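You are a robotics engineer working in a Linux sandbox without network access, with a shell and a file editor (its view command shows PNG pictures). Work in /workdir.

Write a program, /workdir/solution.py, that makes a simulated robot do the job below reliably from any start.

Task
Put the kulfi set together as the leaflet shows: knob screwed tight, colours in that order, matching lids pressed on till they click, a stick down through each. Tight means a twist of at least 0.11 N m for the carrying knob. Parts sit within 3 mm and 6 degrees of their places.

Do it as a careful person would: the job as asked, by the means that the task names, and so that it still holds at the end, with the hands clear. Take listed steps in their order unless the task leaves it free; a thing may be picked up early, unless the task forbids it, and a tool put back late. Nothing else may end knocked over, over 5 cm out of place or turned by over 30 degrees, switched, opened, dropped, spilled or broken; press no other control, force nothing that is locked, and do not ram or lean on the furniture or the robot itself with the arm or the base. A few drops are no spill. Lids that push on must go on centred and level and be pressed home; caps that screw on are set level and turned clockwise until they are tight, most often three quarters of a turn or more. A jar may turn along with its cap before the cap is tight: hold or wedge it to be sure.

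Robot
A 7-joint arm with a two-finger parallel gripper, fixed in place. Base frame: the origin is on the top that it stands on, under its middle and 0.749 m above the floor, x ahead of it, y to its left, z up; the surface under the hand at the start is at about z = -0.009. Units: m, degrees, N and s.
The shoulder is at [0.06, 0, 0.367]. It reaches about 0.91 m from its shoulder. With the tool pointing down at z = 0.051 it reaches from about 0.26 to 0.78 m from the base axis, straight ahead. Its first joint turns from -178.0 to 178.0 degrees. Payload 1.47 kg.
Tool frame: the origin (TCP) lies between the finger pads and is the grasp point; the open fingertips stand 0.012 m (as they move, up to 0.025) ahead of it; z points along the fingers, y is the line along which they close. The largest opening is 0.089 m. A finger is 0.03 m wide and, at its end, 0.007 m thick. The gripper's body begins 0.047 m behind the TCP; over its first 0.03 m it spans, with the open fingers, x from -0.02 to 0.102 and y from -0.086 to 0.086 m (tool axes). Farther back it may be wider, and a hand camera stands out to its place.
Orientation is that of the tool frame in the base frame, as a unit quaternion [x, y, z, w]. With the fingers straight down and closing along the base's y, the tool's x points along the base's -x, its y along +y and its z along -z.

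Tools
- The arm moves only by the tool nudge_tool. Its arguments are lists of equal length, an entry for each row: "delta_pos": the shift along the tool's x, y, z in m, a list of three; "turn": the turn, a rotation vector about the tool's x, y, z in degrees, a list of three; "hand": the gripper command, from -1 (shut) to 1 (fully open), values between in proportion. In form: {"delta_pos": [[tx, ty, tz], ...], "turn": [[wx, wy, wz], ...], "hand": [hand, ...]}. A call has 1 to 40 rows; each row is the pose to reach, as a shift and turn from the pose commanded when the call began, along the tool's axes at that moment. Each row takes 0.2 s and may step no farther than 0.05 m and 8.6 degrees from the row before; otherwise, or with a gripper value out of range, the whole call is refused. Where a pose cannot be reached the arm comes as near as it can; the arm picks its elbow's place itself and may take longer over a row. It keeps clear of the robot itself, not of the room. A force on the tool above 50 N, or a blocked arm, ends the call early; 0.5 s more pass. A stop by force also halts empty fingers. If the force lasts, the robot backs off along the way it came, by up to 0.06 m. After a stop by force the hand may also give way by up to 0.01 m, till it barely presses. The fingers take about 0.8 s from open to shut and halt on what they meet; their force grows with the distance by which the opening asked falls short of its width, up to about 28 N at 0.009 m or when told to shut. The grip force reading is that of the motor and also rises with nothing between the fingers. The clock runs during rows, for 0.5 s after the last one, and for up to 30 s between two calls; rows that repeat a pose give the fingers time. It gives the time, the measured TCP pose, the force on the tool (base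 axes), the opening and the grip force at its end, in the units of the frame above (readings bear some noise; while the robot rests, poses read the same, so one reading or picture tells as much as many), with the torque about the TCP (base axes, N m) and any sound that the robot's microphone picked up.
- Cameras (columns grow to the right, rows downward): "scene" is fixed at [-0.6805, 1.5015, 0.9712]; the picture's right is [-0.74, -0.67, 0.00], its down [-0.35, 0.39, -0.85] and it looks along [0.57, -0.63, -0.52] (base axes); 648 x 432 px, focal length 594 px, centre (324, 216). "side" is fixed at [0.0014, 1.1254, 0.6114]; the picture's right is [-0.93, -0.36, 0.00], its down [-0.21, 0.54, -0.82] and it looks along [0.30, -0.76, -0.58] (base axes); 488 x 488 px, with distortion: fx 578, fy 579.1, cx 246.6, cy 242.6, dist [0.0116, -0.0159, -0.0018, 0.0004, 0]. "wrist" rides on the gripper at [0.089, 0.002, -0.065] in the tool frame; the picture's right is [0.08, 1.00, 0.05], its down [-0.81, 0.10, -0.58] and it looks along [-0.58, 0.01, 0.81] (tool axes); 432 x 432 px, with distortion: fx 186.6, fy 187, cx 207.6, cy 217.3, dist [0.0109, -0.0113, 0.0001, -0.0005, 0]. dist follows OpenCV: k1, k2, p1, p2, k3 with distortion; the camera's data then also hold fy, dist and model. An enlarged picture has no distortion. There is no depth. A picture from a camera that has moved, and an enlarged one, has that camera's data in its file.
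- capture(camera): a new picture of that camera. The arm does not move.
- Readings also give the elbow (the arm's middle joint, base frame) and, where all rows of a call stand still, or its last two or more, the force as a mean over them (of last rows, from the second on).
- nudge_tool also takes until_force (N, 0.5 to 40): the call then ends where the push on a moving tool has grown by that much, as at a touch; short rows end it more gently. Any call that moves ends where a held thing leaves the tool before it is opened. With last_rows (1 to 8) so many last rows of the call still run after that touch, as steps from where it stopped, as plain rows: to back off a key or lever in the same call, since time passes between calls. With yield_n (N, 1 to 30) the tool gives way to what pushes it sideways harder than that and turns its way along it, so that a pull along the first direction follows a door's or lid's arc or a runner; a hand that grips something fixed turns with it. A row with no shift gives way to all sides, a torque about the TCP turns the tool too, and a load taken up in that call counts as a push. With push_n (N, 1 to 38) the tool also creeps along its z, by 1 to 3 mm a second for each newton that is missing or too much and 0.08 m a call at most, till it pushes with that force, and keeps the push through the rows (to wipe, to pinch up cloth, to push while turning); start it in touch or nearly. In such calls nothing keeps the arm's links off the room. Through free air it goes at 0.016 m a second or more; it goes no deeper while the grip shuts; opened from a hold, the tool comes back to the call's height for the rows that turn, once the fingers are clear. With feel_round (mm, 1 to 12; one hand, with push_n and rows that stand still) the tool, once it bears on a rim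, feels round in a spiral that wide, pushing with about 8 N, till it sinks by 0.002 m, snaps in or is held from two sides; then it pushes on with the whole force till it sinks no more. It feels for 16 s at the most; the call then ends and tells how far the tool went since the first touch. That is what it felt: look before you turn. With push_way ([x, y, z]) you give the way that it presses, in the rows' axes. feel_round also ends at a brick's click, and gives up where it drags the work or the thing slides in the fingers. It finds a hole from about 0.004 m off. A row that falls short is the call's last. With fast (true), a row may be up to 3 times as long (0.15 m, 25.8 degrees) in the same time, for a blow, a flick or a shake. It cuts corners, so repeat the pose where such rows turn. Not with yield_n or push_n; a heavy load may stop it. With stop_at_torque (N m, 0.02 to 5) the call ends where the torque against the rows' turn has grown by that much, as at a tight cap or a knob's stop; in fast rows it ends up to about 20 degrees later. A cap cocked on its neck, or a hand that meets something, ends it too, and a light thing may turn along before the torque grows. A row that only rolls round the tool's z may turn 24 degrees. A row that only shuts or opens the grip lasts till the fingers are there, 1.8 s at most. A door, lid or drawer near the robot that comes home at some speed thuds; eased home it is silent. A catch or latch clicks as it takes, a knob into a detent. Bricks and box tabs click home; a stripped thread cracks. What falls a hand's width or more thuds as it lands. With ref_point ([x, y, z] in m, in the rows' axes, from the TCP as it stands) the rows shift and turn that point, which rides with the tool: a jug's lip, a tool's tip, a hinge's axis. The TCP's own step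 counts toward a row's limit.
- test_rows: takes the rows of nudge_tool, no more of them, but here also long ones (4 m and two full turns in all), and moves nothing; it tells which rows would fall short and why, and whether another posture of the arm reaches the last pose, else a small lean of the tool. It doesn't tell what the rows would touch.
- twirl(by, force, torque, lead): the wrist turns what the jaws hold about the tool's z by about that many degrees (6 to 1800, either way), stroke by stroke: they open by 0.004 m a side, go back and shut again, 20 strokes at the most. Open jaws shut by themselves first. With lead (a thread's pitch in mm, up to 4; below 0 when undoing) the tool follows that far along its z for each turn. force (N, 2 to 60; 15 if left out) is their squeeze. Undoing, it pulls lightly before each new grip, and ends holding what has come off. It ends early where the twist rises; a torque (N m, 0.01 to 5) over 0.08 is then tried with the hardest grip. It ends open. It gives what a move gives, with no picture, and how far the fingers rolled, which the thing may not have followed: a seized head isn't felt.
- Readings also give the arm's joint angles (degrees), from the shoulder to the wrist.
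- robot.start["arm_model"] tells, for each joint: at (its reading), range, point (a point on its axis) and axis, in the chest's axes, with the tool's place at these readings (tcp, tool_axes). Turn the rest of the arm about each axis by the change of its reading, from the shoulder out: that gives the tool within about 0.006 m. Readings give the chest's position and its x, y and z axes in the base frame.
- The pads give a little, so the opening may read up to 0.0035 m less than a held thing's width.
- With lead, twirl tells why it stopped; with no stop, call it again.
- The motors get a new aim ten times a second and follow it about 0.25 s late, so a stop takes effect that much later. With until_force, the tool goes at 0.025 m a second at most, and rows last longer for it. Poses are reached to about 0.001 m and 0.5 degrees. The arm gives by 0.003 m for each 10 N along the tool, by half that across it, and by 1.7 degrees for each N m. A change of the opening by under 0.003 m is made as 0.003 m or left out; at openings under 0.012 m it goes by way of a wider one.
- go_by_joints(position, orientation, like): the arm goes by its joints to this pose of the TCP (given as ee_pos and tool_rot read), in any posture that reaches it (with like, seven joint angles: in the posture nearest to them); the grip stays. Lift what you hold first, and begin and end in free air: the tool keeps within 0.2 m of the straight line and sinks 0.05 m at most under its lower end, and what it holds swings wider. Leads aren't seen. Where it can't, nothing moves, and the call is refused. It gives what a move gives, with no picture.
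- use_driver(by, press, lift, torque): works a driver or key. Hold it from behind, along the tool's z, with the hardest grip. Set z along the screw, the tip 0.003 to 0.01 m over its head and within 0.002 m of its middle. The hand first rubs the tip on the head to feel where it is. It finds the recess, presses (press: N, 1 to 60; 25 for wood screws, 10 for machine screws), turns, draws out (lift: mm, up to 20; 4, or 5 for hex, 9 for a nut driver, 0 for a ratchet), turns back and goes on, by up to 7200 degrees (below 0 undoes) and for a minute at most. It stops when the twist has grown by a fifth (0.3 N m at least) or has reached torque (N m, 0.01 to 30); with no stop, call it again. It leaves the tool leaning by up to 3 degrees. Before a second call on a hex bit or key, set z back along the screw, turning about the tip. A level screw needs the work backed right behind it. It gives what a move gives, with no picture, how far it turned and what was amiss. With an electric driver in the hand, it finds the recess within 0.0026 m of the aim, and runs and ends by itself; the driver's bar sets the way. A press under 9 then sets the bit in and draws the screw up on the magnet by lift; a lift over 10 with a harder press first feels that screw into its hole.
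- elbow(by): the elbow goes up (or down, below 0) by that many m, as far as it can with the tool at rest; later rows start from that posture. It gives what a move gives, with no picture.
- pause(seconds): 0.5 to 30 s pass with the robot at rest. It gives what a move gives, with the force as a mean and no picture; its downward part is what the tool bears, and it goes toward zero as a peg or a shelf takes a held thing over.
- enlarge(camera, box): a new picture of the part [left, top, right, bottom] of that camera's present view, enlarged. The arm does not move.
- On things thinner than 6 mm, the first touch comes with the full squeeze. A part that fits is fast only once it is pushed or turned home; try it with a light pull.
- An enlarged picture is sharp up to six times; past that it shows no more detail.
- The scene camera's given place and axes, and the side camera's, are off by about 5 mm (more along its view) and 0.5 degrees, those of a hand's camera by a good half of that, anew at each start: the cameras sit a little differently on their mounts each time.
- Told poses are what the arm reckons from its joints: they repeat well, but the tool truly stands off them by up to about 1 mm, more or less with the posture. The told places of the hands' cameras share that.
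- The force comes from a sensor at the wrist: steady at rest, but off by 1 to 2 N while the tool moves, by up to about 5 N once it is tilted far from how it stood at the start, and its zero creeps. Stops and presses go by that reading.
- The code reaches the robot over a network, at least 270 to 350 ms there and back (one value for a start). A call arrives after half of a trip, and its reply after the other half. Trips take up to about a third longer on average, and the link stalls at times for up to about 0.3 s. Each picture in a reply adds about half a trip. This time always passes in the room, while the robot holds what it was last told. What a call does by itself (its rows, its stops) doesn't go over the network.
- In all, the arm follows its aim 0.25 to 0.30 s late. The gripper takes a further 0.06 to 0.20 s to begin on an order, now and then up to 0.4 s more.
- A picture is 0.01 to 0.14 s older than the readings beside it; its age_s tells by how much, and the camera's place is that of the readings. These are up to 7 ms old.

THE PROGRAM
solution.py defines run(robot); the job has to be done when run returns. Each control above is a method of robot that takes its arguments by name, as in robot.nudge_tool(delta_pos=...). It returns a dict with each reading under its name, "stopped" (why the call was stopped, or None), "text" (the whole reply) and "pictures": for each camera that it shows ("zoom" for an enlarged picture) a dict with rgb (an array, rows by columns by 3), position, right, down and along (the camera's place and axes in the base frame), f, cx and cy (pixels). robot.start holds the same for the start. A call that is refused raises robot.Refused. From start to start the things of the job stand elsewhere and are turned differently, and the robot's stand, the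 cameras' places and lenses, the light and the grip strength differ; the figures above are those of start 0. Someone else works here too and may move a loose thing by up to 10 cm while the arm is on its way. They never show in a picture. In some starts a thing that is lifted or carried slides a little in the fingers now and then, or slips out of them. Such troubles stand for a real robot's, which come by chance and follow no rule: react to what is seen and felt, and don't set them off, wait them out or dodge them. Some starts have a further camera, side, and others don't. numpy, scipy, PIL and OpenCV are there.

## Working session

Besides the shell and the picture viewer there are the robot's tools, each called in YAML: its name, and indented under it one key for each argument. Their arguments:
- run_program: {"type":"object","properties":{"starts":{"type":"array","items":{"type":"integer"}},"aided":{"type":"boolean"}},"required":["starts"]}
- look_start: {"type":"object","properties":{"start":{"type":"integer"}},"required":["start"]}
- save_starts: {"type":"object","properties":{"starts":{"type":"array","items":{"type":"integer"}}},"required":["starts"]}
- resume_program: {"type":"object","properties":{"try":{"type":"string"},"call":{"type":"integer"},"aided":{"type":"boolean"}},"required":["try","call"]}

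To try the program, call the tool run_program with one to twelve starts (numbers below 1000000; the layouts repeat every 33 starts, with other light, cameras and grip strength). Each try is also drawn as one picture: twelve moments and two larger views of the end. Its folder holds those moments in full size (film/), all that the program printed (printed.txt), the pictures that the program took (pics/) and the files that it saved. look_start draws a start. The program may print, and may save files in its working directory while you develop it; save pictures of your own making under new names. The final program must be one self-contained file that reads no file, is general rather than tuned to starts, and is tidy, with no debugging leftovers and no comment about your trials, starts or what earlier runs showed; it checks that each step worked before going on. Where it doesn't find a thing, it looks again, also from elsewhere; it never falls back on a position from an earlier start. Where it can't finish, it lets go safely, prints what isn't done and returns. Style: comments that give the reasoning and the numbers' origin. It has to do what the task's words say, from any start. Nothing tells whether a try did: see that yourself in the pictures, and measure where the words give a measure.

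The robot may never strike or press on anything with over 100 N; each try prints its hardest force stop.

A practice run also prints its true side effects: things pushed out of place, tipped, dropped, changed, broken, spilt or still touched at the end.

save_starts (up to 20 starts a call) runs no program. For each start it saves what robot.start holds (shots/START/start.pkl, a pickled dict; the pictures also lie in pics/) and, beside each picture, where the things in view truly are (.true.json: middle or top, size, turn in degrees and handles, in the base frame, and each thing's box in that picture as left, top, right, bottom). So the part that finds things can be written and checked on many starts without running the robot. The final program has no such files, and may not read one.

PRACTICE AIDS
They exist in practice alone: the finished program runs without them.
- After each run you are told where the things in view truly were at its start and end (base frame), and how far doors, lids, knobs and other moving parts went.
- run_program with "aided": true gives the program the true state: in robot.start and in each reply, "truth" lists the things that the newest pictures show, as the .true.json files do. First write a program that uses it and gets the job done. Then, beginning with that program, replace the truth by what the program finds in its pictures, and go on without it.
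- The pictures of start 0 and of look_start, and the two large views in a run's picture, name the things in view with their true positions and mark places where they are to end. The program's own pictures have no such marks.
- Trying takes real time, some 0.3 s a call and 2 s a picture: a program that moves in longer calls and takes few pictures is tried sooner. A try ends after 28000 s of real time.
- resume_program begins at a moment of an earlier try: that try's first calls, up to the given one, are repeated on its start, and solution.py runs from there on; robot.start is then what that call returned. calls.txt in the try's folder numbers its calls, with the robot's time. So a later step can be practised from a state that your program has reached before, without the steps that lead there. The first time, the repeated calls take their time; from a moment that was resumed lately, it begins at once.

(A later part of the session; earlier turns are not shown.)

run_program:
  starts: [132,208,209,211,212,213,214,215,219,220,221,222]

```text
start 132: the program ran to its end; ended at 1421 s after 738 calls; force stops 0; side effects: none; picture: runs/031_start132/film.png
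truly, at the start (base frame, m): kulfi stand middle [0.291, 0.36, 0.053], turned -104.0 degrees; yellow kulfi mould middle [0.271, 0.562, 0.044], turned -42.0 degrees; bamboo stick middle [0.398, 0.609, 0.074], turned -94.0 degrees; pink kulfi mould middle [0.271, 0.652, 0.044], turned -85.0 degrees; bamboo stick middle [0.365, 0.608, 0.074], turned -88.0 degrees; green kulfi mould middle [0.044, 0.678, 0.04], turned 31.0 degrees; bamboo stick middle [0.397, 0.654, 0.074], turned -69.0 degrees; yellow kulfi mould middle [0.164, 0.546, 0.044], turned 150.0 degrees; bamboo stick middle [0.358, 0.655, 0.074], turned -142.0 degrees; pink kulfi mould middle [0.264, 0.741, 0.044], turned 170.0 degrees; bamboo stick middle [0.395, 0.696, 0.074], turned -109.0 degrees; green kulfi mould middle [0.206, 0.684, 0.044], turned 68.0 degrees; bamboo stick middle [0.361, 0.697, 0.074], turned -88.0 degrees; carrying knob middle [0.351, 0.184, 0.013], turned 124.0 degrees; yellow mould lid middle [0.383, 0.037, 0.006], turned -131.0 degrees; pink mould lid middle [0.306, 0.1, 0.006], turned 155.0 degrees
truly, at the end (base frame, m): kulfi stand middle [0.291, 0.36, 0.053], turned -104.0 degrees; yellow kulfi mould middle [0.307, 0.422, 0.048], turned -63.0 degrees; bamboo stick middle [0.229, 0.343, 0.078], turned 106.0 degrees; pink kulfi mould middle [0.336, 0.316, 0.048], turned -43.0 degrees; bamboo stick middle [0.274, 0.299, 0.078], turned -70.0 degrees; green kulfi mould middle [0.229, 0.343, 0.048], turned 57.0 degrees; bamboo stick middle [0.245, 0.405, 0.078], turned -84.0 degrees; yellow kulfi mould middle [0.275, 0.299, 0.048], turned 92.0 degrees; bamboo stick middle [0.336, 0.316, 0.078], turned -174.0 degrees; pink kulfi mould middle [0.245, 0.405, 0.048], turned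 71.0 degrees; bamboo stick middle [0.307, 0.421, 0.078], turned 94.0 degrees; green kulfi mould middle [0.352, 0.378, 0.048], turned 108.0 degrees; bamboo stick middle [0.351, 0.377, 0.078], turned -88.0 degrees; carrying knob middle [0.291, 0.36, 0.121], turned 116.0 degrees; yellow mould lid middle [0.275, 0.299, 0.1], turned -85.0 degrees; pink mould lid middle [0.336, 0.316, 0.1], turned -151.0 degrees
662 the stick is no longer where it was

start 208: the program ran to its end; ended at 1409 s after 737 calls; force stops 0; side effects: none; picture: runs/031_start208/film.png
truly, at the start (base frame, m): kulfi stand middle [0.256, 0.17, 0.056], turned -97.0 degrees; yellow kulfi mould middle [0.251, 0.365, 0.046], turned 107.0 degrees; bamboo stick middle [0.367, 0.404, 0.078], turned -87.0 degrees; pink kulfi mould middle [0.179, 0.37, 0.046], turned -109.0 degrees; bamboo stick middle [0.331, 0.402, 0.078], turned -87.0 degrees; green kulfi mould middle [0.076, 0.502, 0.042], turned -45.0 degrees; bamboo stick middle [0.365, 0.451, 0.078], turned -87.0 degrees; yellow kulfi mould middle [0.278, 0.516, 0.046], turned 51.0 degrees; bamboo stick middle [0.329, 0.45, 0.078], turned -87.0 degrees; pink kulfi mould middle [0.073, 0.58, 0.042], turned -172.0 degrees; bamboo stick middle [0.368, 0.498, 0.078], turned -58.0 degrees; green kulfi mould middle [0.256, 0.423, 0.046], turned 87.0 degrees; bamboo stick middle [0.332, 0.493, 0.078], turned -75.0 degrees; carrying knob middle [0.385, 0.015, 0.013], turned 166.0 degrees; yellow mould lid middle [0.323, -0.109, 0.007], turned -134.0 degrees; pink mould lid middle [0.316, 0.01, 0.007], turned -147.0 degrees
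truly, at the end (base frame, m): kulfi stand middle [0.256, 0.17, 0.056], turned -97.0 degrees; yellow kulfi mould middle [0.248, 0.103, 0.05], turned -64.0 degrees; bamboo stick middle [0.248, 0.104, 0.082], turned -78.0 degrees; pink kulfi mould middle [0.202, 0.211, 0.05], turned -21.0 degrees; bamboo stick middle [0.195, 0.145, 0.082], turned -127.0 degrees; green kulfi mould middle [0.317, 0.196, 0.05], turned -105.0 degrees; bamboo stick middle [0.309, 0.128, 0.082], turned -115.0 degrees; yellow kulfi mould middle [0.265, 0.236, 0.05], turned 88.0 degrees; bamboo stick middle [0.202, 0.21, 0.082], turned -16.0 degrees; pink kulfi mould middle [0.309, 0.129, 0.05], turned 120.0 degrees; bamboo stick middle [0.318, 0.197, 0.082], turned -75.0 degrees; green kulfi mould middle [0.194, 0.145, 0.05], turned 114.0 degrees; bamboo stick middle [0.264, 0.236, 0.082], turned -85.0 degrees; carrying knob middle [0.256, 0.17, 0.127], turned -107.0 degrees; yellow mould lid middle [0.248, 0.103, 0.106], turned -64.0 degrees; pink mould lid middle [0.309, 0.129, 0.106], turned -127.0 degrees
46 the stand is not in sight

start 209: the program ran to its end; ended at 1351 s after 688 calls; force stops 0; side effects: none; picture: runs/031_start209/film.png
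truly, at the start (base frame, m): kulfi stand middle [0.294, 0.292, 0.061], turned -96.0 degrees; yellow kulfi mould middle [0.267, 0.609, 0.052], turned 115.0 degrees; bamboo stick middle [0.408, 0.511, 0.082], turned -138.0 degrees; pink kulfi mould middle [0.205, 0.446, 0.052], turned -113.0 degrees; bamboo stick middle [0.373, 0.506, 0.082], turned -77.0 degrees; green kulfi mould middle [0.099, 0.653, 0.048], turned -111.0 degrees; bamboo stick middle [0.403, 0.554, 0.082], turned -83.0 degrees; yellow kulfi mould middle [0.299, 0.445, 0.052], turned 40.0 degrees; bamboo stick middle [0.369, 0.551, 0.082], turned -85.0 degrees; pink kulfi mould middle [0.027, 0.57, 0.048], turned 15.0 degrees; bamboo stick middle [0.397, 0.6, 0.082], turned -122.0 degrees; green kulfi mould middle [0.262, 0.529, 0.052], turned -103.0 degrees; bamboo stick middle [0.366, 0.599, 0.082], turned -139.0 degrees; carrying knob middle [0.277, 0.076, 0.02], turned 176.0 degrees; yellow mould lid middle [0.384, -0.068, 0.014], turned 54.0 degrees; pink mould lid middle [0.215, -0.035, 0.014], turned 6.0 degrees
truly, at the end (base frame, m): kulfi stand middle [0.294, 0.292, 0.061], turned -96.0 degrees; yellow kulfi mould middle [0.3, 0.356, 0.056], turned -56.0 degrees; bamboo stick middle [0.288, 0.228, 0.086], turned -149.0 degrees; pink kulfi mould middle [0.242, 0.33, 0.056], turned -54.0 degrees; bamboo stick middle [0.235, 0.266, 0.086], turned -70.0 degrees; green kulfi mould middle [0.354, 0.319, 0.056], turned 169.0 degrees; bamboo stick middle [0.346, 0.254, 0.086], turned -100.0 degrees; yellow kulfi mould middle [0.288, 0.228, 0.056], turned 119.0 degrees; bamboo stick middle [0.242, 0.33, 0.086], turned -165.0 degrees; pink kulfi mould middle [0.347, 0.254, 0.056], turned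 -24.0 degrees; bamboo stick middle [0.354, 0.319, 0.086], turned -146.0 degrees; green kulfi mould middle [0.235, 0.265, 0.056], turned -113.0 degrees; bamboo stick middle [0.301, 0.357, 0.086], turned -118.0 degrees; carrying knob middle [0.294, 0.292, 0.13], turned 93.0 degrees; yellow mould lid middle [0.288, 0.228, 0.109], turned 106.0 degrees; pink mould lid middle [0.347, 0.254, 0.109], turned 52.0 degrees

start 211: the program ran to its end; ended at 1515 s after 759 calls; force stops 0; side effects: none; picture: runs/031_start211/film.png
truly, at the start (base frame, m): kulfi stand middle [0.308, 0.062, 0.061], turned -84.0 degrees; yellow kulfi mould middle [0.165, 0.24, 0.051], turned 70.0 degrees; bamboo stick middle [0.363, 0.271, 0.083], turned -95.0 degrees; pink kulfi mould middle [0.285, 0.232, 0.051], turned -135.0 degrees; bamboo stick middle [0.327, 0.274, 0.083], turned -81.0 degrees; green kulfi mould middle [0.18, 0.382, 0.051], turned 150.0 degrees; bamboo stick middle [0.367, 0.316, 0.083], turned -113.0 degrees; yellow kulfi mould middle [0.255, 0.391, 0.051], turned -54.0 degrees; bamboo stick middle [0.326, 0.323, 0.083], turned -95.0 degrees; pink kulfi mould middle [0.106, 0.373, 0.047], turned 13.0 degrees; bamboo stick middle [0.371, 0.368, 0.083], turned -74.0 degrees; green kulfi mould middle [0.257, 0.33, 0.051], turned -72.0 degrees; bamboo stick middle [0.334, 0.37, 0.083], turned -95.0 degrees; carrying knob middle [0.314, -0.327, 0.018], turned 36.0 degrees; yellow mould lid middle [0.27, -0.156, 0.011], turned 72.0 degrees; pink mould lid middle [0.218, -0.235, 0.011], turned -175.0 degrees
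truly, at the end (base frame, m): kulfi stand middle [0.308, 0.062, 0.061], turned -84.0 degrees; yellow kulfi mould middle [0.316, -0.006, 0.056], turned -51.0 degrees; bamboo stick middle [0.246, 0.09, 0.088], turned -107.0 degrees; pink kulfi mould middle [0.246, 0.09, 0.056], turned 142.0 degrees; bamboo stick middle [0.252, 0.021, 0.088], turned 111.0 degrees; green kulfi mould middle [0.365, 0.103, 0.056], turned 180.0 degrees; bamboo stick middle [0.302, 0.131, 0.088], turned 177.0 degrees; yellow kulfi mould middle [0.302, 0.13, 0.056], turned -104.0 degrees; bamboo stick middle [0.316, -0.006, 0.088], turned 4.0 degrees; pink kulfi mould middle [0.371, 0.034, 0.056], turned -25.0 degrees; bamboo stick middle [0.364, 0.103, 0.088], turned -115.0 degrees; green kulfi mould middle [0.252, 0.021, 0.056], turned -61.0 degrees; bamboo stick middle [0.371, 0.034, 0.088], turned -45.0 degrees; carrying knob middle [0.308, 0.062, 0.134], turned -173.0 degrees; yellow mould lid middle [0.302, 0.13, 0.112], turned 122.0 degrees; pink mould lid middle [0.371, 0.034, 0.112], turned -113.0 degrees
472 the pink lid is not where it should be

start 212: the program ran to its end; ended at 1487 s after 732 calls; force stops 0; side effects: none; picture: runs/031_start212/film.png
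truly, at the start (base frame, m): kulfi stand middle [0.331, 0.062, 0.06], turned -107.0 degrees; green kulfi mould middle [0.296, 0.337, 0.049], turned 18.0 degrees; bamboo stick middle [0.422, 0.264, 0.082], turned -126.0 degrees; pink kulfi mould middle [0.297, 0.411, 0.049], turned 82.0 degrees; bamboo stick middle [0.384, 0.258, 0.082], turned -81.0 degrees; yellow kulfi mould middle [0.186, 0.375, 0.049], turned 133.0 degrees; bamboo stick middle [0.418, 0.311, 0.082], turned -54.0 degrees; green kulfi mould middle [0.315, 0.21, 0.049], turned 75.0 degrees; bamboo stick middle [0.376, 0.306, 0.082], turned -81.0 degrees; pink kulfi mould middle [0.081, 0.32, 0.046], turned 42.0 degrees; bamboo stick middle [0.407, 0.358, 0.082], turned -77.0 degrees; yellow kulfi mould middle [0.205, 0.227, 0.049], turned -74.0 degrees; bamboo stick middle [0.371, 0.356, 0.082], turned -81.0 degrees; green mould lid middle [0.339, -0.202, 0.009], turned 111.0 degrees; pink mould lid middle [0.308, -0.261, 0.009], turned -118.0 degrees; yellow mould lid middle [0.221, -0.11, 0.009], turned 5.0 degrees
truly, at the end (base frame, m): kulfi stand middle [0.331, 0.062, 0.06], turned -107.0 degrees; green kulfi mould middle [0.351, 0.129, 0.054], turned 168.0 degrees; bamboo stick middle [0.312, -0.004, 0.087], turned 144.0 degrees; pink kulfi mould middle [0.378, 0.012, 0.054], turned -132.0 degrees; bamboo stick middle [0.265, 0.048, 0.087], turned -110.0 degrees; yellow kulfi mould middle [0.399, 0.078, 0.054], turned 72.0 degrees; bamboo stick middle [0.379, 0.013, 0.087], turned -102.0 degrees; green kulfi mould middle [0.312, -0.004, 0.054], turned -45.0 degrees; bamboo stick middle [0.285, 0.113, 0.087], turned -42.0 degrees; pink kulfi mould middle [0.284, 0.113, 0.054], turned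 -96.0 degrees; bamboo stick middle [0.4, 0.078, 0.087], turned 154.0 degrees; yellow kulfi mould middle [0.264, 0.047, 0.054], turned -124.0 degrees; bamboo stick middle [0.352, 0.129, 0.087], turned -110.0 degrees; carrying knob middle [0.331, 0.062, 0.133], turned 167.0 degrees; green mould lid middle [0.312, -0.004, 0.111], turned 170.0 degrees; pink mould lid middle [0.378, 0.012, 0.111], turned -86.0 degrees
652 the stick is no longer where it was

start 213: the program ran to its end; ended at 229 s after 182 calls; force stops 0; side effects: none; picture: runs/031_start213/film.png
truly, at the start (base frame, m): kulfi stand middle [0.281, 0.042, 0.054], turned -118.0 degrees; green kulfi mould middle [0.399, 0.351, 0.045], turned 127.0 degrees; bamboo stick middle [0.44, 0.222, 0.075], turned -117.0 degrees; pink kulfi mould middle [0.276, 0.331, 0.045], turned 0.0 degrees; bamboo stick middle [0.409, 0.238, 0.075], turned -117.0 degrees; yellow kulfi mould middle [0.354, 0.277, 0.045], turned -39.0 degrees; bamboo stick middle [0.461, 0.264, 0.075], turned -117.0 degrees; green kulfi mould middle [0.362, 0.191, 0.045], turned -6.0 degrees; bamboo stick middle [0.432, 0.275, 0.075], turned -157.0 degrees; pink kulfi mould middle [0.237, 0.431, 0.041], turned -3.0 degrees; bamboo stick middle [0.482, 0.305, 0.075], turned -124.0 degrees; yellow kulfi mould middle [0.272, 0.226, 0.045], turned -146.0 degrees; bamboo stick middle [0.456, 0.321, 0.075], turned -63.0 degrees; carrying knob middle [0.305, -0.329, 0.013], turned -159.0 degrees; green mould lid middle [0.162, -0.163, 0.007], turned 154.0 degrees; pink mould lid middle [0.211, -0.277, 0.007], turned -99.0 degrees
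truly, at the end (base frame, m): kulfi stand middle [0.281, 0.042, 0.054], turned -118.0 degrees; green kulfi mould middle [0.399, 0.351, 0.045], turned 127.0 degrees; bamboo stick middle [0.44, 0.222, 0.075], turned -117.0 degrees; pink kulfi mould middle [0.276, 0.331, 0.045], turned 0.0 degrees; bamboo stick middle [0.409, 0.238, 0.075], turned -117.0 degrees; yellow kulfi mould middle [0.354, 0.277, 0.045], turned -39.0 degrees; bamboo stick middle [0.461, 0.264, 0.075], turned -117.0 degrees; green kulfi mould middle [0.362, 0.191, 0.045], turned -6.0 degrees; bamboo stick middle [0.432, 0.275, 0.075], turned -157.0 degrees; pink kulfi mould middle [0.237, 0.431, 0.041], turned -3.0 degrees; bamboo stick middle [0.482, 0.305, 0.075], turned -124.0 degrees; yellow kulfi mould middle [0.272, 0.226, 0.045], turned -146.0 degrees; bamboo stick middle [0.456, 0.321, 0.075], turned -63.0 degrees; carrying knob middle [0.305, -0.329, 0.013], turned -159.0 degrees; green mould lid middle [0.162, -0.163, 0.007], turned 154.0 degrees; pink mould lid middle [0.211, -0.277, 0.007], turned -99.0 degrees
48 the stand is not in sight
92 the stand is not in sight
137 the stand is not in sight
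182 the stand is not in sight
Stopped: the stand is not in sight.  Not fitted: all

start 214: the program ran to its end; ended at 1833 s after 926 calls; force stops 0; side effects: none; picture: runs/031_start214/film.png
truly, at the start (base frame, m): kulfi stand middle [0.281, 0.184, 0.063], turned -85.0 degrees; yellow kulfi mould middle [0.191, 0.378, 0.054], turned -141.0 degrees; bamboo stick middle [0.354, 0.429, 0.085], turned -118.0 degrees; green kulfi mould middle [0.136, 0.536, 0.054], turned -126.0 degrees; bamboo stick middle [0.321, 0.425, 0.085], turned -92.0 degrees; pink kulfi mould middle [0.236, 0.476, 0.054], turned 111.0 degrees; bamboo stick middle [0.35, 0.474, 0.085], turned -44.0 degrees; yellow kulfi mould middle [0.229, 0.553, 0.054], turned 29.0 degrees; bamboo stick middle [0.318, 0.474, 0.085], turned -74.0 degrees; green kulfi mould middle [0.18, 0.437, 0.054], turned -53.0 degrees; bamboo stick middle [0.347, 0.521, 0.085], turned -47.0 degrees; pink kulfi mould middle [0.275, 0.386, 0.054], turned -59.0 degrees; bamboo stick middle [0.31, 0.519, 0.085], turned -86.0 degrees; carrying knob middle [0.356, 0.019, 0.022], turned 128.0 degrees; yellow mould lid middle [0.179, -0.015, 0.015], turned 153.0 degrees; green mould lid middle [0.261, -0.12, 0.015], turned -177.0 degrees
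truly, at the end (base frame, m): kulfi stand middle [0.281, 0.184, 0.063], turned -85.0 degrees; yellow kulfi mould middle [0.287, 0.117, 0.058], turned 34.0 degrees; bamboo stick middle [0.288, 0.116, 0.09], turned -168.0 degrees; green kulfi mould middle [0.341, 0.155, 0.058], turned -157.0 degrees; bamboo stick middle [0.227, 0.145, 0.09], turned -108.0 degrees; pink kulfi mould middle [0.336, 0.222, 0.058], turned -68.0 degrees; bamboo stick middle [0.342, 0.155, 0.09], turned -75.0 degrees; yellow kulfi mould middle [0.275, 0.25, 0.058], turned 14.0 degrees; bamboo stick middle [0.221, 0.212, 0.09], turned 162.0 degrees; green kulfi mould middle [0.22, 0.212, 0.058], turned 104.0 degrees; bamboo stick middle [0.335, 0.222, 0.09], turned -72.0 degrees; pink kulfi mould middle [0.227, 0.145, 0.058], turned 100.0 degrees; bamboo stick middle [0.274, 0.25, 0.09], turned -102.0 degrees; carrying knob middle [0.281, 0.184, 0.135], turned -139.0 degrees; yellow mould lid middle [0.275, 0.25, 0.113], turned -166.0 degrees; green mould lid middle [0.22, 0.212, 0.113], turned -104.0 degrees
71 the black knob is not where it should be
237 the knob does not go into its seat
319 the fingers met something on the way to the black knob
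329 the fingers met something on the way to the black knob

start 215: the program ran to its end; ended at 1492 s after 754 calls; force stops 0; side effects: none; picture: runs/031_start215/film.png
truly, at the start (base frame, m): kulfi stand middle [0.318, 0.249, 0.056], turned -67.0 degrees; pink kulfi mould middle [0.251, 0.438, 0.048], turned 117.0 degrees; bamboo stick middle [0.381, 0.484, 0.075], turned -86.0 degrees; yellow kulfi mould middle [0.195, 0.417, 0.048], turned 65.0 degrees; bamboo stick middle [0.349, 0.485, 0.075], turned -86.0 degrees; green kulfi mould middle [0.006, 0.493, 0.043], turned -125.0 degrees; bamboo stick middle [0.373, 0.525, 0.075], turned -58.0 degrees; pink kulfi mould middle [0.156, 0.52, 0.048], turned 90.0 degrees; bamboo stick middle [0.346, 0.527, 0.075], turned -86.0 degrees; yellow kulfi mould middle [0.271, 0.583, 0.048], turned -59.0 degrees; bamboo stick middle [0.372, 0.567, 0.075], turned -71.0 degrees; green kulfi mould middle [0.243, 0.494, 0.048], turned -26.0 degrees; bamboo stick middle [0.343, 0.565, 0.075], turned -86.0 degrees; carrying knob middle [0.246, 0.086, 0.019], turned 78.0 degrees; pink mould lid middle [0.26, -0.014, 0.013], turned 111.0 degrees; yellow mould lid middle [0.411, -0.056, 0.013], turned 23.0 degrees
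truly, at the end (base frame, m): kulfi stand middle [0.318, 0.248, 0.056], turned -67.0 degrees; pink kulfi mould middle [0.341, 0.193, 0.051], turned 27.0 degrees; bamboo stick middle [0.259, 0.255, 0.079], turned -99.0 degrees; yellow kulfi mould middle [0.259, 0.255, 0.051], turned 95.0 degrees; bamboo stick middle [0.282, 0.201, 0.079], turned -108.0 degrees; green kulfi mould middle [0.282, 0.2, 0.051], turned -156.0 degrees; bamboo stick middle [0.295, 0.302, 0.079], turned -67.0 degrees; pink kulfi mould middle [0.294, 0.302, 0.051], turned 42.0 degrees; bamboo stick middle [0.341, 0.193, 0.079], turned -116.0 degrees; yellow kulfi mould middle [0.376, 0.24, 0.051], turned -80.0 degrees; bamboo stick middle [0.354, 0.295, 0.079], turned -102.0 degrees; green kulfi mould middle [0.353, 0.295, 0.051], turned -57.0 degrees; bamboo stick middle [0.377, 0.24, 0.079], turned -105.0 degrees; carrying knob middle [0.318, 0.248, 0.119], turned 4.0 degrees; pink mould lid middle [0.294, 0.302, 0.1], turned 2.0 degrees; yellow mould lid middle [0.259, 0.255, 0.1], turned 78.0 degrees
472 the fingers missed the yellow lid
479 the yellow lid is no longer where it was

start 219: the program ran to its end; ended at 2078 s after 1110 calls; force stops 0; side effects: none; picture: runs/031_start219/film.png
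truly, at the start (base frame, m): kulfi stand middle [0.389, -0.135, 0.057], turned -164.0 degrees; pink kulfi mould middle [0.597, 0.077, 0.047], turned 178.0 degrees; bamboo stick middle [0.682, -0.049, 0.078], turned 27.0 degrees; yellow kulfi mould middle [0.598, 0.006, 0.047], turned 81.0 degrees; bamboo stick middle [0.703, -0.083, 0.078], turned 74.0 degrees; green kulfi mould middle [0.476, 0.047, 0.047], turned 30.0 degrees; bamboo stick middle [0.639, -0.07, 0.078], turned 41.0 degrees; pink kulfi mould middle [0.512, 0.2, 0.043], turned 117.0 degrees; bamboo stick middle [0.66, -0.104, 0.078], turned 70.0 degrees; yellow kulfi mould middle [0.656, 0.042, 0.047], turned 160.0 degrees; bamboo stick middle [0.597, -0.092, 0.078], turned 33.0 degrees; green kulfi mould middle [0.538, -0.03, 0.047], turned -104.0 degrees; bamboo stick middle [0.614, -0.124, 0.078], turned 27.0 degrees; carrying knob middle [0.265, -0.269, 0.014], turned -89.0 degrees; pink mould lid middle [0.266, -0.345, 0.007], turned 45.0 degrees; yellow mould lid middle [0.146, -0.275, 0.007], turned -3.0 degrees
truly, at the end (base frame, m): kulfi stand middle [0.39, -0.135, 0.057], turned -164.0 degrees; pink kulfi mould middle [0.454, -0.117, 0.051], turned 117.0 degrees; bamboo stick middle [0.682, -0.049, 0.078], turned 27.0 degrees; yellow kulfi mould middle [0.406, -0.07, 0.051], turned 116.0 degrees; bamboo stick middle [0.703, -0.083, 0.078], turned 74.0 degrees; green kulfi mould middle [0.342, -0.088, 0.051], turned 20.0 degrees; bamboo stick middle [0.639, -0.07, 0.078], turned 41.0 degrees; pink kulfi mould middle [0.325, -0.154, 0.051], turned 52.0 degrees; bamboo stick middle [0.661, -0.104, 0.078], turned 70.0 degrees; yellow kulfi mould middle [0.373, -0.2, 0.051], turned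 148.0 degrees; bamboo stick middle [0.597, -0.092, 0.078], turned 33.0 degrees; green kulfi mould middle [0.438, -0.182, 0.051], turned -114.0 degrees; bamboo stick middle [0.614, -0.124, 0.078], turned 27.0 degrees; carrying knob middle [0.39, -0.135, 0.128], turned 98.0 degrees; pink mould lid middle [0.454, -0.117, 0.107], turned 94.0 degrees; yellow mould lid middle [0.373, -0.2, 0.107], turned -8.0 degrees
436 it slipped out of the fingers
522 no yellow lid is in sight
605 no yellow lid is in sight
692 no yellow lid is in sight
775 no yellow lid is in sight
862 no yellow lid is in sight
948 no yellow lid is in sight
1031 no yellow lid is in sight
1096 the fingers met something on the way to the yellow lid
1108 the fingers missed the yellow lid
Stopped: the fingers missed the yellow lid.  Not fitted: 3 x lid, 6 x stick

start 220: the program ran to its end; ended at 1489 s after 744 calls; force stops 0; side effects: none; picture: runs/031_start220/film.png
truly, at the start (base frame, m): kulfi stand middle [0.285, 0.159, 0.054], turned -90.0 degrees; yellow kulfi mould middle [0.097, 0.317, 0.045], turned -116.0 degrees; bamboo stick middle [0.343, 0.413, 0.074], turned -80.0 degrees; pink kulfi mould middle [0.085, 0.485, 0.045], turned 8.0 degrees; bamboo stick middle [0.311, 0.405, 0.074], turned -72.0 degrees; green kulfi mould middle [-0.008, 0.462, 0.041], turned 106.0 degrees; bamboo stick middle [0.334, 0.455, 0.074], turned -100.0 degrees; yellow kulfi mould middle [0.241, 0.342, 0.045], turned 46.0 degrees; bamboo stick middle [0.301, 0.448, 0.074], turned -77.0 degrees; pink kulfi mould middle [0.198, 0.411, 0.045], turned -165.0 degrees; bamboo stick middle [0.324, 0.499, 0.074], turned -88.0 degrees; green kulfi mould middle [0.16, 0.5, 0.045],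 turned 120.0 degrees; bamboo stick middle [0.287, 0.492, 0.074], turned -121.0 degrees; carrying knob middle [0.379, -0.123, 0.014], turned 19.0 degrees; yellow mould lid middle [0.337, -0.02, 0.008], turned 24.0 degrees; pink mould lid middle [0.189, -0.08, 0.008], turned 105.0 degrees
truly, at the end (base frame, m): kulfi stand middle [0.285, 0.159, 0.054], turned -90.0 degrees; yellow kulfi mould middle [0.284, 0.096, 0.049], turned -128.0 degrees; bamboo stick middle [0.285, 0.096, 0.078], turned -168.0 degrees; pink kulfi mould middle [0.339, 0.127, 0.049], turned -124.0 degrees; bamboo stick middle [0.23, 0.128, 0.078], turned -93.0 degrees; green kulfi mould middle [0.23, 0.127, 0.049], turned -167.0 degrees; bamboo stick middle [0.339, 0.128, 0.078], turned -139.0 degrees; yellow kulfi mould middle [0.286, 0.221, 0.049], turned 28.0 degrees; bamboo stick middle [0.231, 0.19, 0.078], turned -57.0 degrees; pink kulfi mould middle [0.23, 0.19, 0.049], turned 136.0 degrees; bamboo stick middle [0.339, 0.19, 0.078], turned -98.0 degrees; green kulfi mould middle [0.339, 0.19, 0.049], turned 76.0 degrees; bamboo stick middle [0.286, 0.222, 0.078], turned -149.0 degrees; carrying knob middle [0.285, 0.159, 0.12], turned 32.0 degrees; yellow mould lid middle [0.286, 0.221, 0.1], turned 75.0 degrees; pink mould lid middle [0.339, 0.127, 0.1], turned 154.0 degrees
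667 it slipped out of the fingers

start 221: the program ran to its end; ended at 1336 s after 688 calls; force stops 0; side effects: none; picture: runs/031_start221/film.png
truly, at the start (base frame, m): kulfi stand middle [0.299, 0.076, 0.057], turned -97.0 degrees; green kulfi mould middle [0.207, 0.32, 0.047], turned 70.0 degrees; bamboo stick middle [0.391, 0.274, 0.079], turned -49.0 degrees; yellow kulfi mould middle [0.309, 0.226, 0.047], turned -102.0 degrees; bamboo stick middle [0.358, 0.277, 0.079], turned -99.0 degrees; pink kulfi mould middle [0.19, 0.254, 0.047], turned 30.0 degrees; bamboo stick middle [0.397, 0.32, 0.079], turned -125.0 degrees; green kulfi mould middle [0.307, 0.312, 0.047], turned -114.0 degrees; bamboo stick middle [0.365, 0.323, 0.079], turned -99.0 degrees; yellow kulfi mould middle [0.285, 0.386, 0.047], turned -99.0 degrees; bamboo stick middle [0.404, 0.364, 0.079], turned -76.0 degrees; pink kulfi mould middle [0.039, 0.329, 0.043], turned -58.0 degrees; bamboo stick middle [0.368, 0.374, 0.079], turned -138.0 degrees; carrying knob middle [0.208, -0.161, 0.015], turned -69.0 degrees; green mould lid middle [0.36, -0.134, 0.009], turned -75.0 degrees; yellow mould lid middle [0.345, -0.309, 0.009], turned -164.0 degrees
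truly, at the end (base frame, m): kulfi stand middle [0.299, 0.076, 0.057], turned -97.0 degrees; green kulfi mould middle [0.291, 0.01, 0.051], turned -62.0 degrees; bamboo stick middle [0.247, 0.116, 0.082], turned -59.0 degrees; yellow kulfi mould middle [0.247, 0.116, 0.051], turned 155.0 degrees; bamboo stick middle [0.239, 0.05, 0.082], turned 99.0 degrees; pink kulfi mould middle [0.239, 0.05, 0.051], turned -1.0 degrees; bamboo stick middle [0.306, 0.142, 0.082], turned 1.0 degrees; green kulfi mould middle [0.307, 0.142, 0.051], turned -165.0 degrees; bamboo stick middle [0.291, 0.01, 0.082], turned 104.0 degrees; yellow kulfi mould middle [0.352, 0.035, 0.051], turned 90.0 degrees; bamboo stick middle [0.361, 0.101, 0.082], turned -149.0 degrees; pink kulfi mould middle [0.36, 0.101, 0.051], turned -78.0 degrees; bamboo stick middle [0.352, 0.035, 0.082], turned -127.0 degrees; carrying knob middle [0.299, 0.076, 0.127], turned 43.0 degrees; green mould lid middle [0.291, 0.01, 0.106], turned -34.0 degrees; yellow mould lid middle [0.247, 0.116, 0.106], turned -81.0 degrees

start 222: the program ran to its end; ended at 1386 s after 697 calls; force stops 0; side effects: none; picture: runs/031_start222/film.png
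truly, at the start (base frame, m): kulfi stand middle [0.27, -0.156, 0.061], turned -135.0 degrees; green kulfi mould middle [0.537, 0.253, 0.048], turned 24.0 degrees; bamboo stick middle [0.559, -0.107, 0.082], turned -147.0 degrees; pink kulfi mould middle [0.469, -0.035, 0.052], turned 78.0 degrees; bamboo stick middle [0.539, -0.075, 0.082], turned -178.0 degrees; yellow kulfi mould middle [0.392, 0.016, 0.052], turned -2.0 degrees; bamboo stick middle [0.596, -0.08, 0.082], turned 180.0 degrees; green kulfi mould middle [0.521, 0.014, 0.052], turned -128.0 degrees; bamboo stick middle [0.579, -0.054, 0.082], turned -147.0 degrees; pink kulfi mould middle [0.41, 0.194, 0.048], turned 175.0 degrees; bamboo stick middle [0.635, -0.058, 0.082], turned -147.0 degrees; yellow kulfi mould middle [0.604, 0.036, 0.052], turned -7.0 degrees; bamboo stick middle [0.617, -0.03, 0.082], turned -147.0 degrees; carrying knob middle [0.182, -0.362, 0.021], turned -160.0 degrees; green mould lid middle [-0.016, -0.314, 0.014], turned 62.0 degrees; pink mould lid middle [0.092, -0.22, 0.014], turned -46.0 degrees
truly, at the end (base frame, m): kulfi stand middle [0.27, -0.156, 0.061], turned -135.0 degrees; green kulfi mould middle [0.314, -0.111, 0.056], turned -47.0 degrees; bamboo stick middle [0.254, -0.094, 0.086], turned 117.0 degrees; pink kulfi mould middle [0.287, -0.218, 0.056], turned -103.0 degrees; bamboo stick middle [0.207, -0.14, 0.086], turned 141.0 degrees; yellow kulfi mould middle [0.207, -0.14, 0.056], turned -8.0 degrees; bamboo stick middle [0.314, -0.11, 0.086], turned 168.0 degrees; green kulfi mould middle [0.224, -0.202, 0.056], turned -58.0 degrees; bamboo stick middle [0.224, -0.201, 0.086], turned 6.0 degrees; pink kulfi mould middle [0.253, -0.094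, 0.056], turned -75.0 degrees; bamboo stick middle [0.331, -0.172, 0.086], turned -157.0 degrees; yellow kulfi mould middle [0.331, -0.172, 0.056], turned 3.0 degrees; bamboo stick middle [0.287, -0.217, 0.086], turned -180.0 degrees; carrying knob middle [0.27, -0.156, 0.129], turned -21.0 degrees; green mould lid middle [0.314, -0.111, 0.108], turned -168.0 degrees; pink mould lid middle [0.287, -0.218, 0.108], turned 85.0 degrees
```

```bash
cd /workdir; ls; ls runs | tail -30; wc -l src/*; cd dev; python3 st.py 031
```

```text
backup
dev
pics
runs
shots
solution.py
src
start0
025_start151
026_start132
027_start132
028_start132
029_start165
029_start168
029_start173
029_start177
029_start184
029_start185
030_start34
030_start35
030_start37
030_start38
030_start39
030_start42
030_start43
030_start44
031_start132
031_start208
031_start209
031_start211
031_start212
031_start213
031_start214
031_start215
031_start219
031_start220
031_start221
031_start222
  104 src/a_geometry.py
  260 src/b_arm.py
   89 src/c_camera.py
  180 src/d_shapes.py
  228 src/e_fit.py
  207 src/f_scene.py
  150 src/g_plan.py
  424 src/h_job.py
 1642 total
fit_held knob 64 min [  0.09   0.1  -11.1   -0.7   -0.6  -17.2 ] p5 0.11 max [ 0.7 85.6  5.2  0.4  9.5 13.9]
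fit_held lid 126 min [ 0.58  0.   -0.4  -0.9  -1.3  -0.7 ] p5 0.62 max [0.79 2.8  0.9  0.5  3.4  2.8 ]
fit_held mould 132 min [ 0.67  0.   -2.6  -0.7  -1.   -0.8 ] p5 0.70 max [0.86 0.9  0.   0.9  1.8  0.3 ]
look_round knob 2 min [ 0.61 71.1  -2.1  -0.5   0.7  -0.4 ] p5 0.61 max [ 0.69 89.8  -2.    0.2   1.4   0.  ]
look_round lid 14 min [  0.39   7.4   -1.5   -1.    -5.5  -13.1 ] p5 0.40 max [ 0.46 30.4   1.4   0.9   1.2  -3.9 ]
lower False knob 16 min [-2.4 -1.7 13.3 -1.7 -3.6 -0.5] p5 -2.17 max [ 1.4  1.7 19.9  1.4  0.2 17. ]
lower True knob 11 min [-0.7 -0.6  0.3 -1.8 -2.  -1.6] p5 -0.60 max [0.6 0.5 2.4 2.4 2.3 1.9]
lower True lid 63 min [-0.5 -0.5  0.  -0.5 -0.6 -0.1] p5 -0.28 max [0.8 1.  1.2 0.5 0.4 2. ]
lower True mould 66 min [-1.2 -1.1 -2.3 -0.9 -1.  -0.2] p5 -1.00 max [ 1.   0.9 -0.1  1.1  1.   2.2]
lower True stick 60 min [-0.9 -1.2 -2.7 -0.6 -0.7 -0.1] p5 -0.70 max [0.9 1.1 0.7 0.8 0.5 1.2]
measure_inspect knob 11 min [ 0.63  0.   -0.3  -0.8  -3.4  -0.  ] p5 0.64 max [ 0.79  0.3   0.9   0.2  -0.3   0.3 ]
measure_inspect lid 63 min [ 0.68  0.   -1.2  -0.7  -0.1  -0.1 ] p5 0.71 max [0.84 0.4  1.2  0.9  1.2  0.4 ]
measure_inspect mould 66 min [ 0.88  0.   -1.9  -1.1  -1.1  -0.2 ] p5 0.90 max [0.97 1.4  1.4  1.   1.   1.3 ]
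measure_inspect stick 60 min [ 0.74  0.1  -2.5  -1.7  -0.6   0.  ] p5 0.76 max [0.87 1.   0.8  1.   0.2  0.9 ]
measure_screw knob 11 min [ 0.62  0.   -0.3  -0.5  -3.1  -0.  ] p5 0.64 max [ 0.77  0.5   0.9   0.2  -0.5   0.4 ]
measure_set_down lid 60 min [ 0.73  0.   -1.6  -1.3  -0.7  -0.4 ] p5 0.76 max [0.87 0.8  1.5  2.3  1.4  0.7 ]
measure_set_down mould 63 min [ 0.58  0.   -1.4  -1.6  -1.1  -0.4 ] p5 0.70 max [0.97 0.8  2.6  1.6  1.3  0.7 ]
measure_set_down ring 66 min [ 0.5  0.  -0.7 -1.1 -1.9 -3.5] p5 0.53 max [0.92 3.5  2.2  1.2  0.1  0.4 ]
measure_set_down stand 11 min [ 0.71  0.   -0.1  -0.2  -0.3  -0.1 ] p5 0.72 max [0.8 0.4 0.4 0.5 0.5 0.3]
measure_straddle knob 26 min [ 0.08  0.1  -0.5  -0.4  -3.   -2.1 ] p5 0.60 max [ 0.8 90.3  0.9  2.9  1.3  0.9]
measure_straddle lid 68 min [ 0.03  0.   -0.2  -2.4  -1.3  -2.6 ] p5 0.64 max [0.88 3.1  1.3  0.5  1.5  0.2 ]
measure_straddle mould 66 min [ 0.8  0.  -1.  -0.3 -1.9 -0.6] p5 0.85 max [0.96 0.6  0.8  0.5  0.8  0.1 ]
measure_straddle stick 61 min [ 0.55  0.3  -1.8  -0.3  -1.6  -1.5 ] p5 0.57 max [0.88 5.1  2.1  0.4  1.7  2.9 ]
press None 63 min [-4.5 -3.9 10.9] p5 -3.40 max [ 0.3  3.6 24.8]
recheck knob 15 min [ 0.6  0.  -1.3 -1.1 -2.6  0. ] p5 0.64 max [ 0.85 89.8   2.6   1.7   2.2   0.  ]
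recheck lid 69 min [-0.   0.  -1.6 -1.5 -5.2  0. ] p5 0.70 max [0.91 0.   2.4  2.8  2.8  0.  ]
recheck mould 66 min [ 0.8  0.  -1.4 -1.8 -3.   0. ] p5 0.87 max [0.97 0.   1.2  2.   2.9  0.  ]
screw None 11 min [20.] p5 20.00 max [59.]
sweep knob 11 min [0.71] p5 0.72 max [0.85]
sweep lid 99 min [0.61] p5 0.74 max [0.85]
sweep mould 78 min [0.63] p5 0.77 max [0.99]
sweep stick 140 min [0.37] p5 0.44 max [0.85]
```

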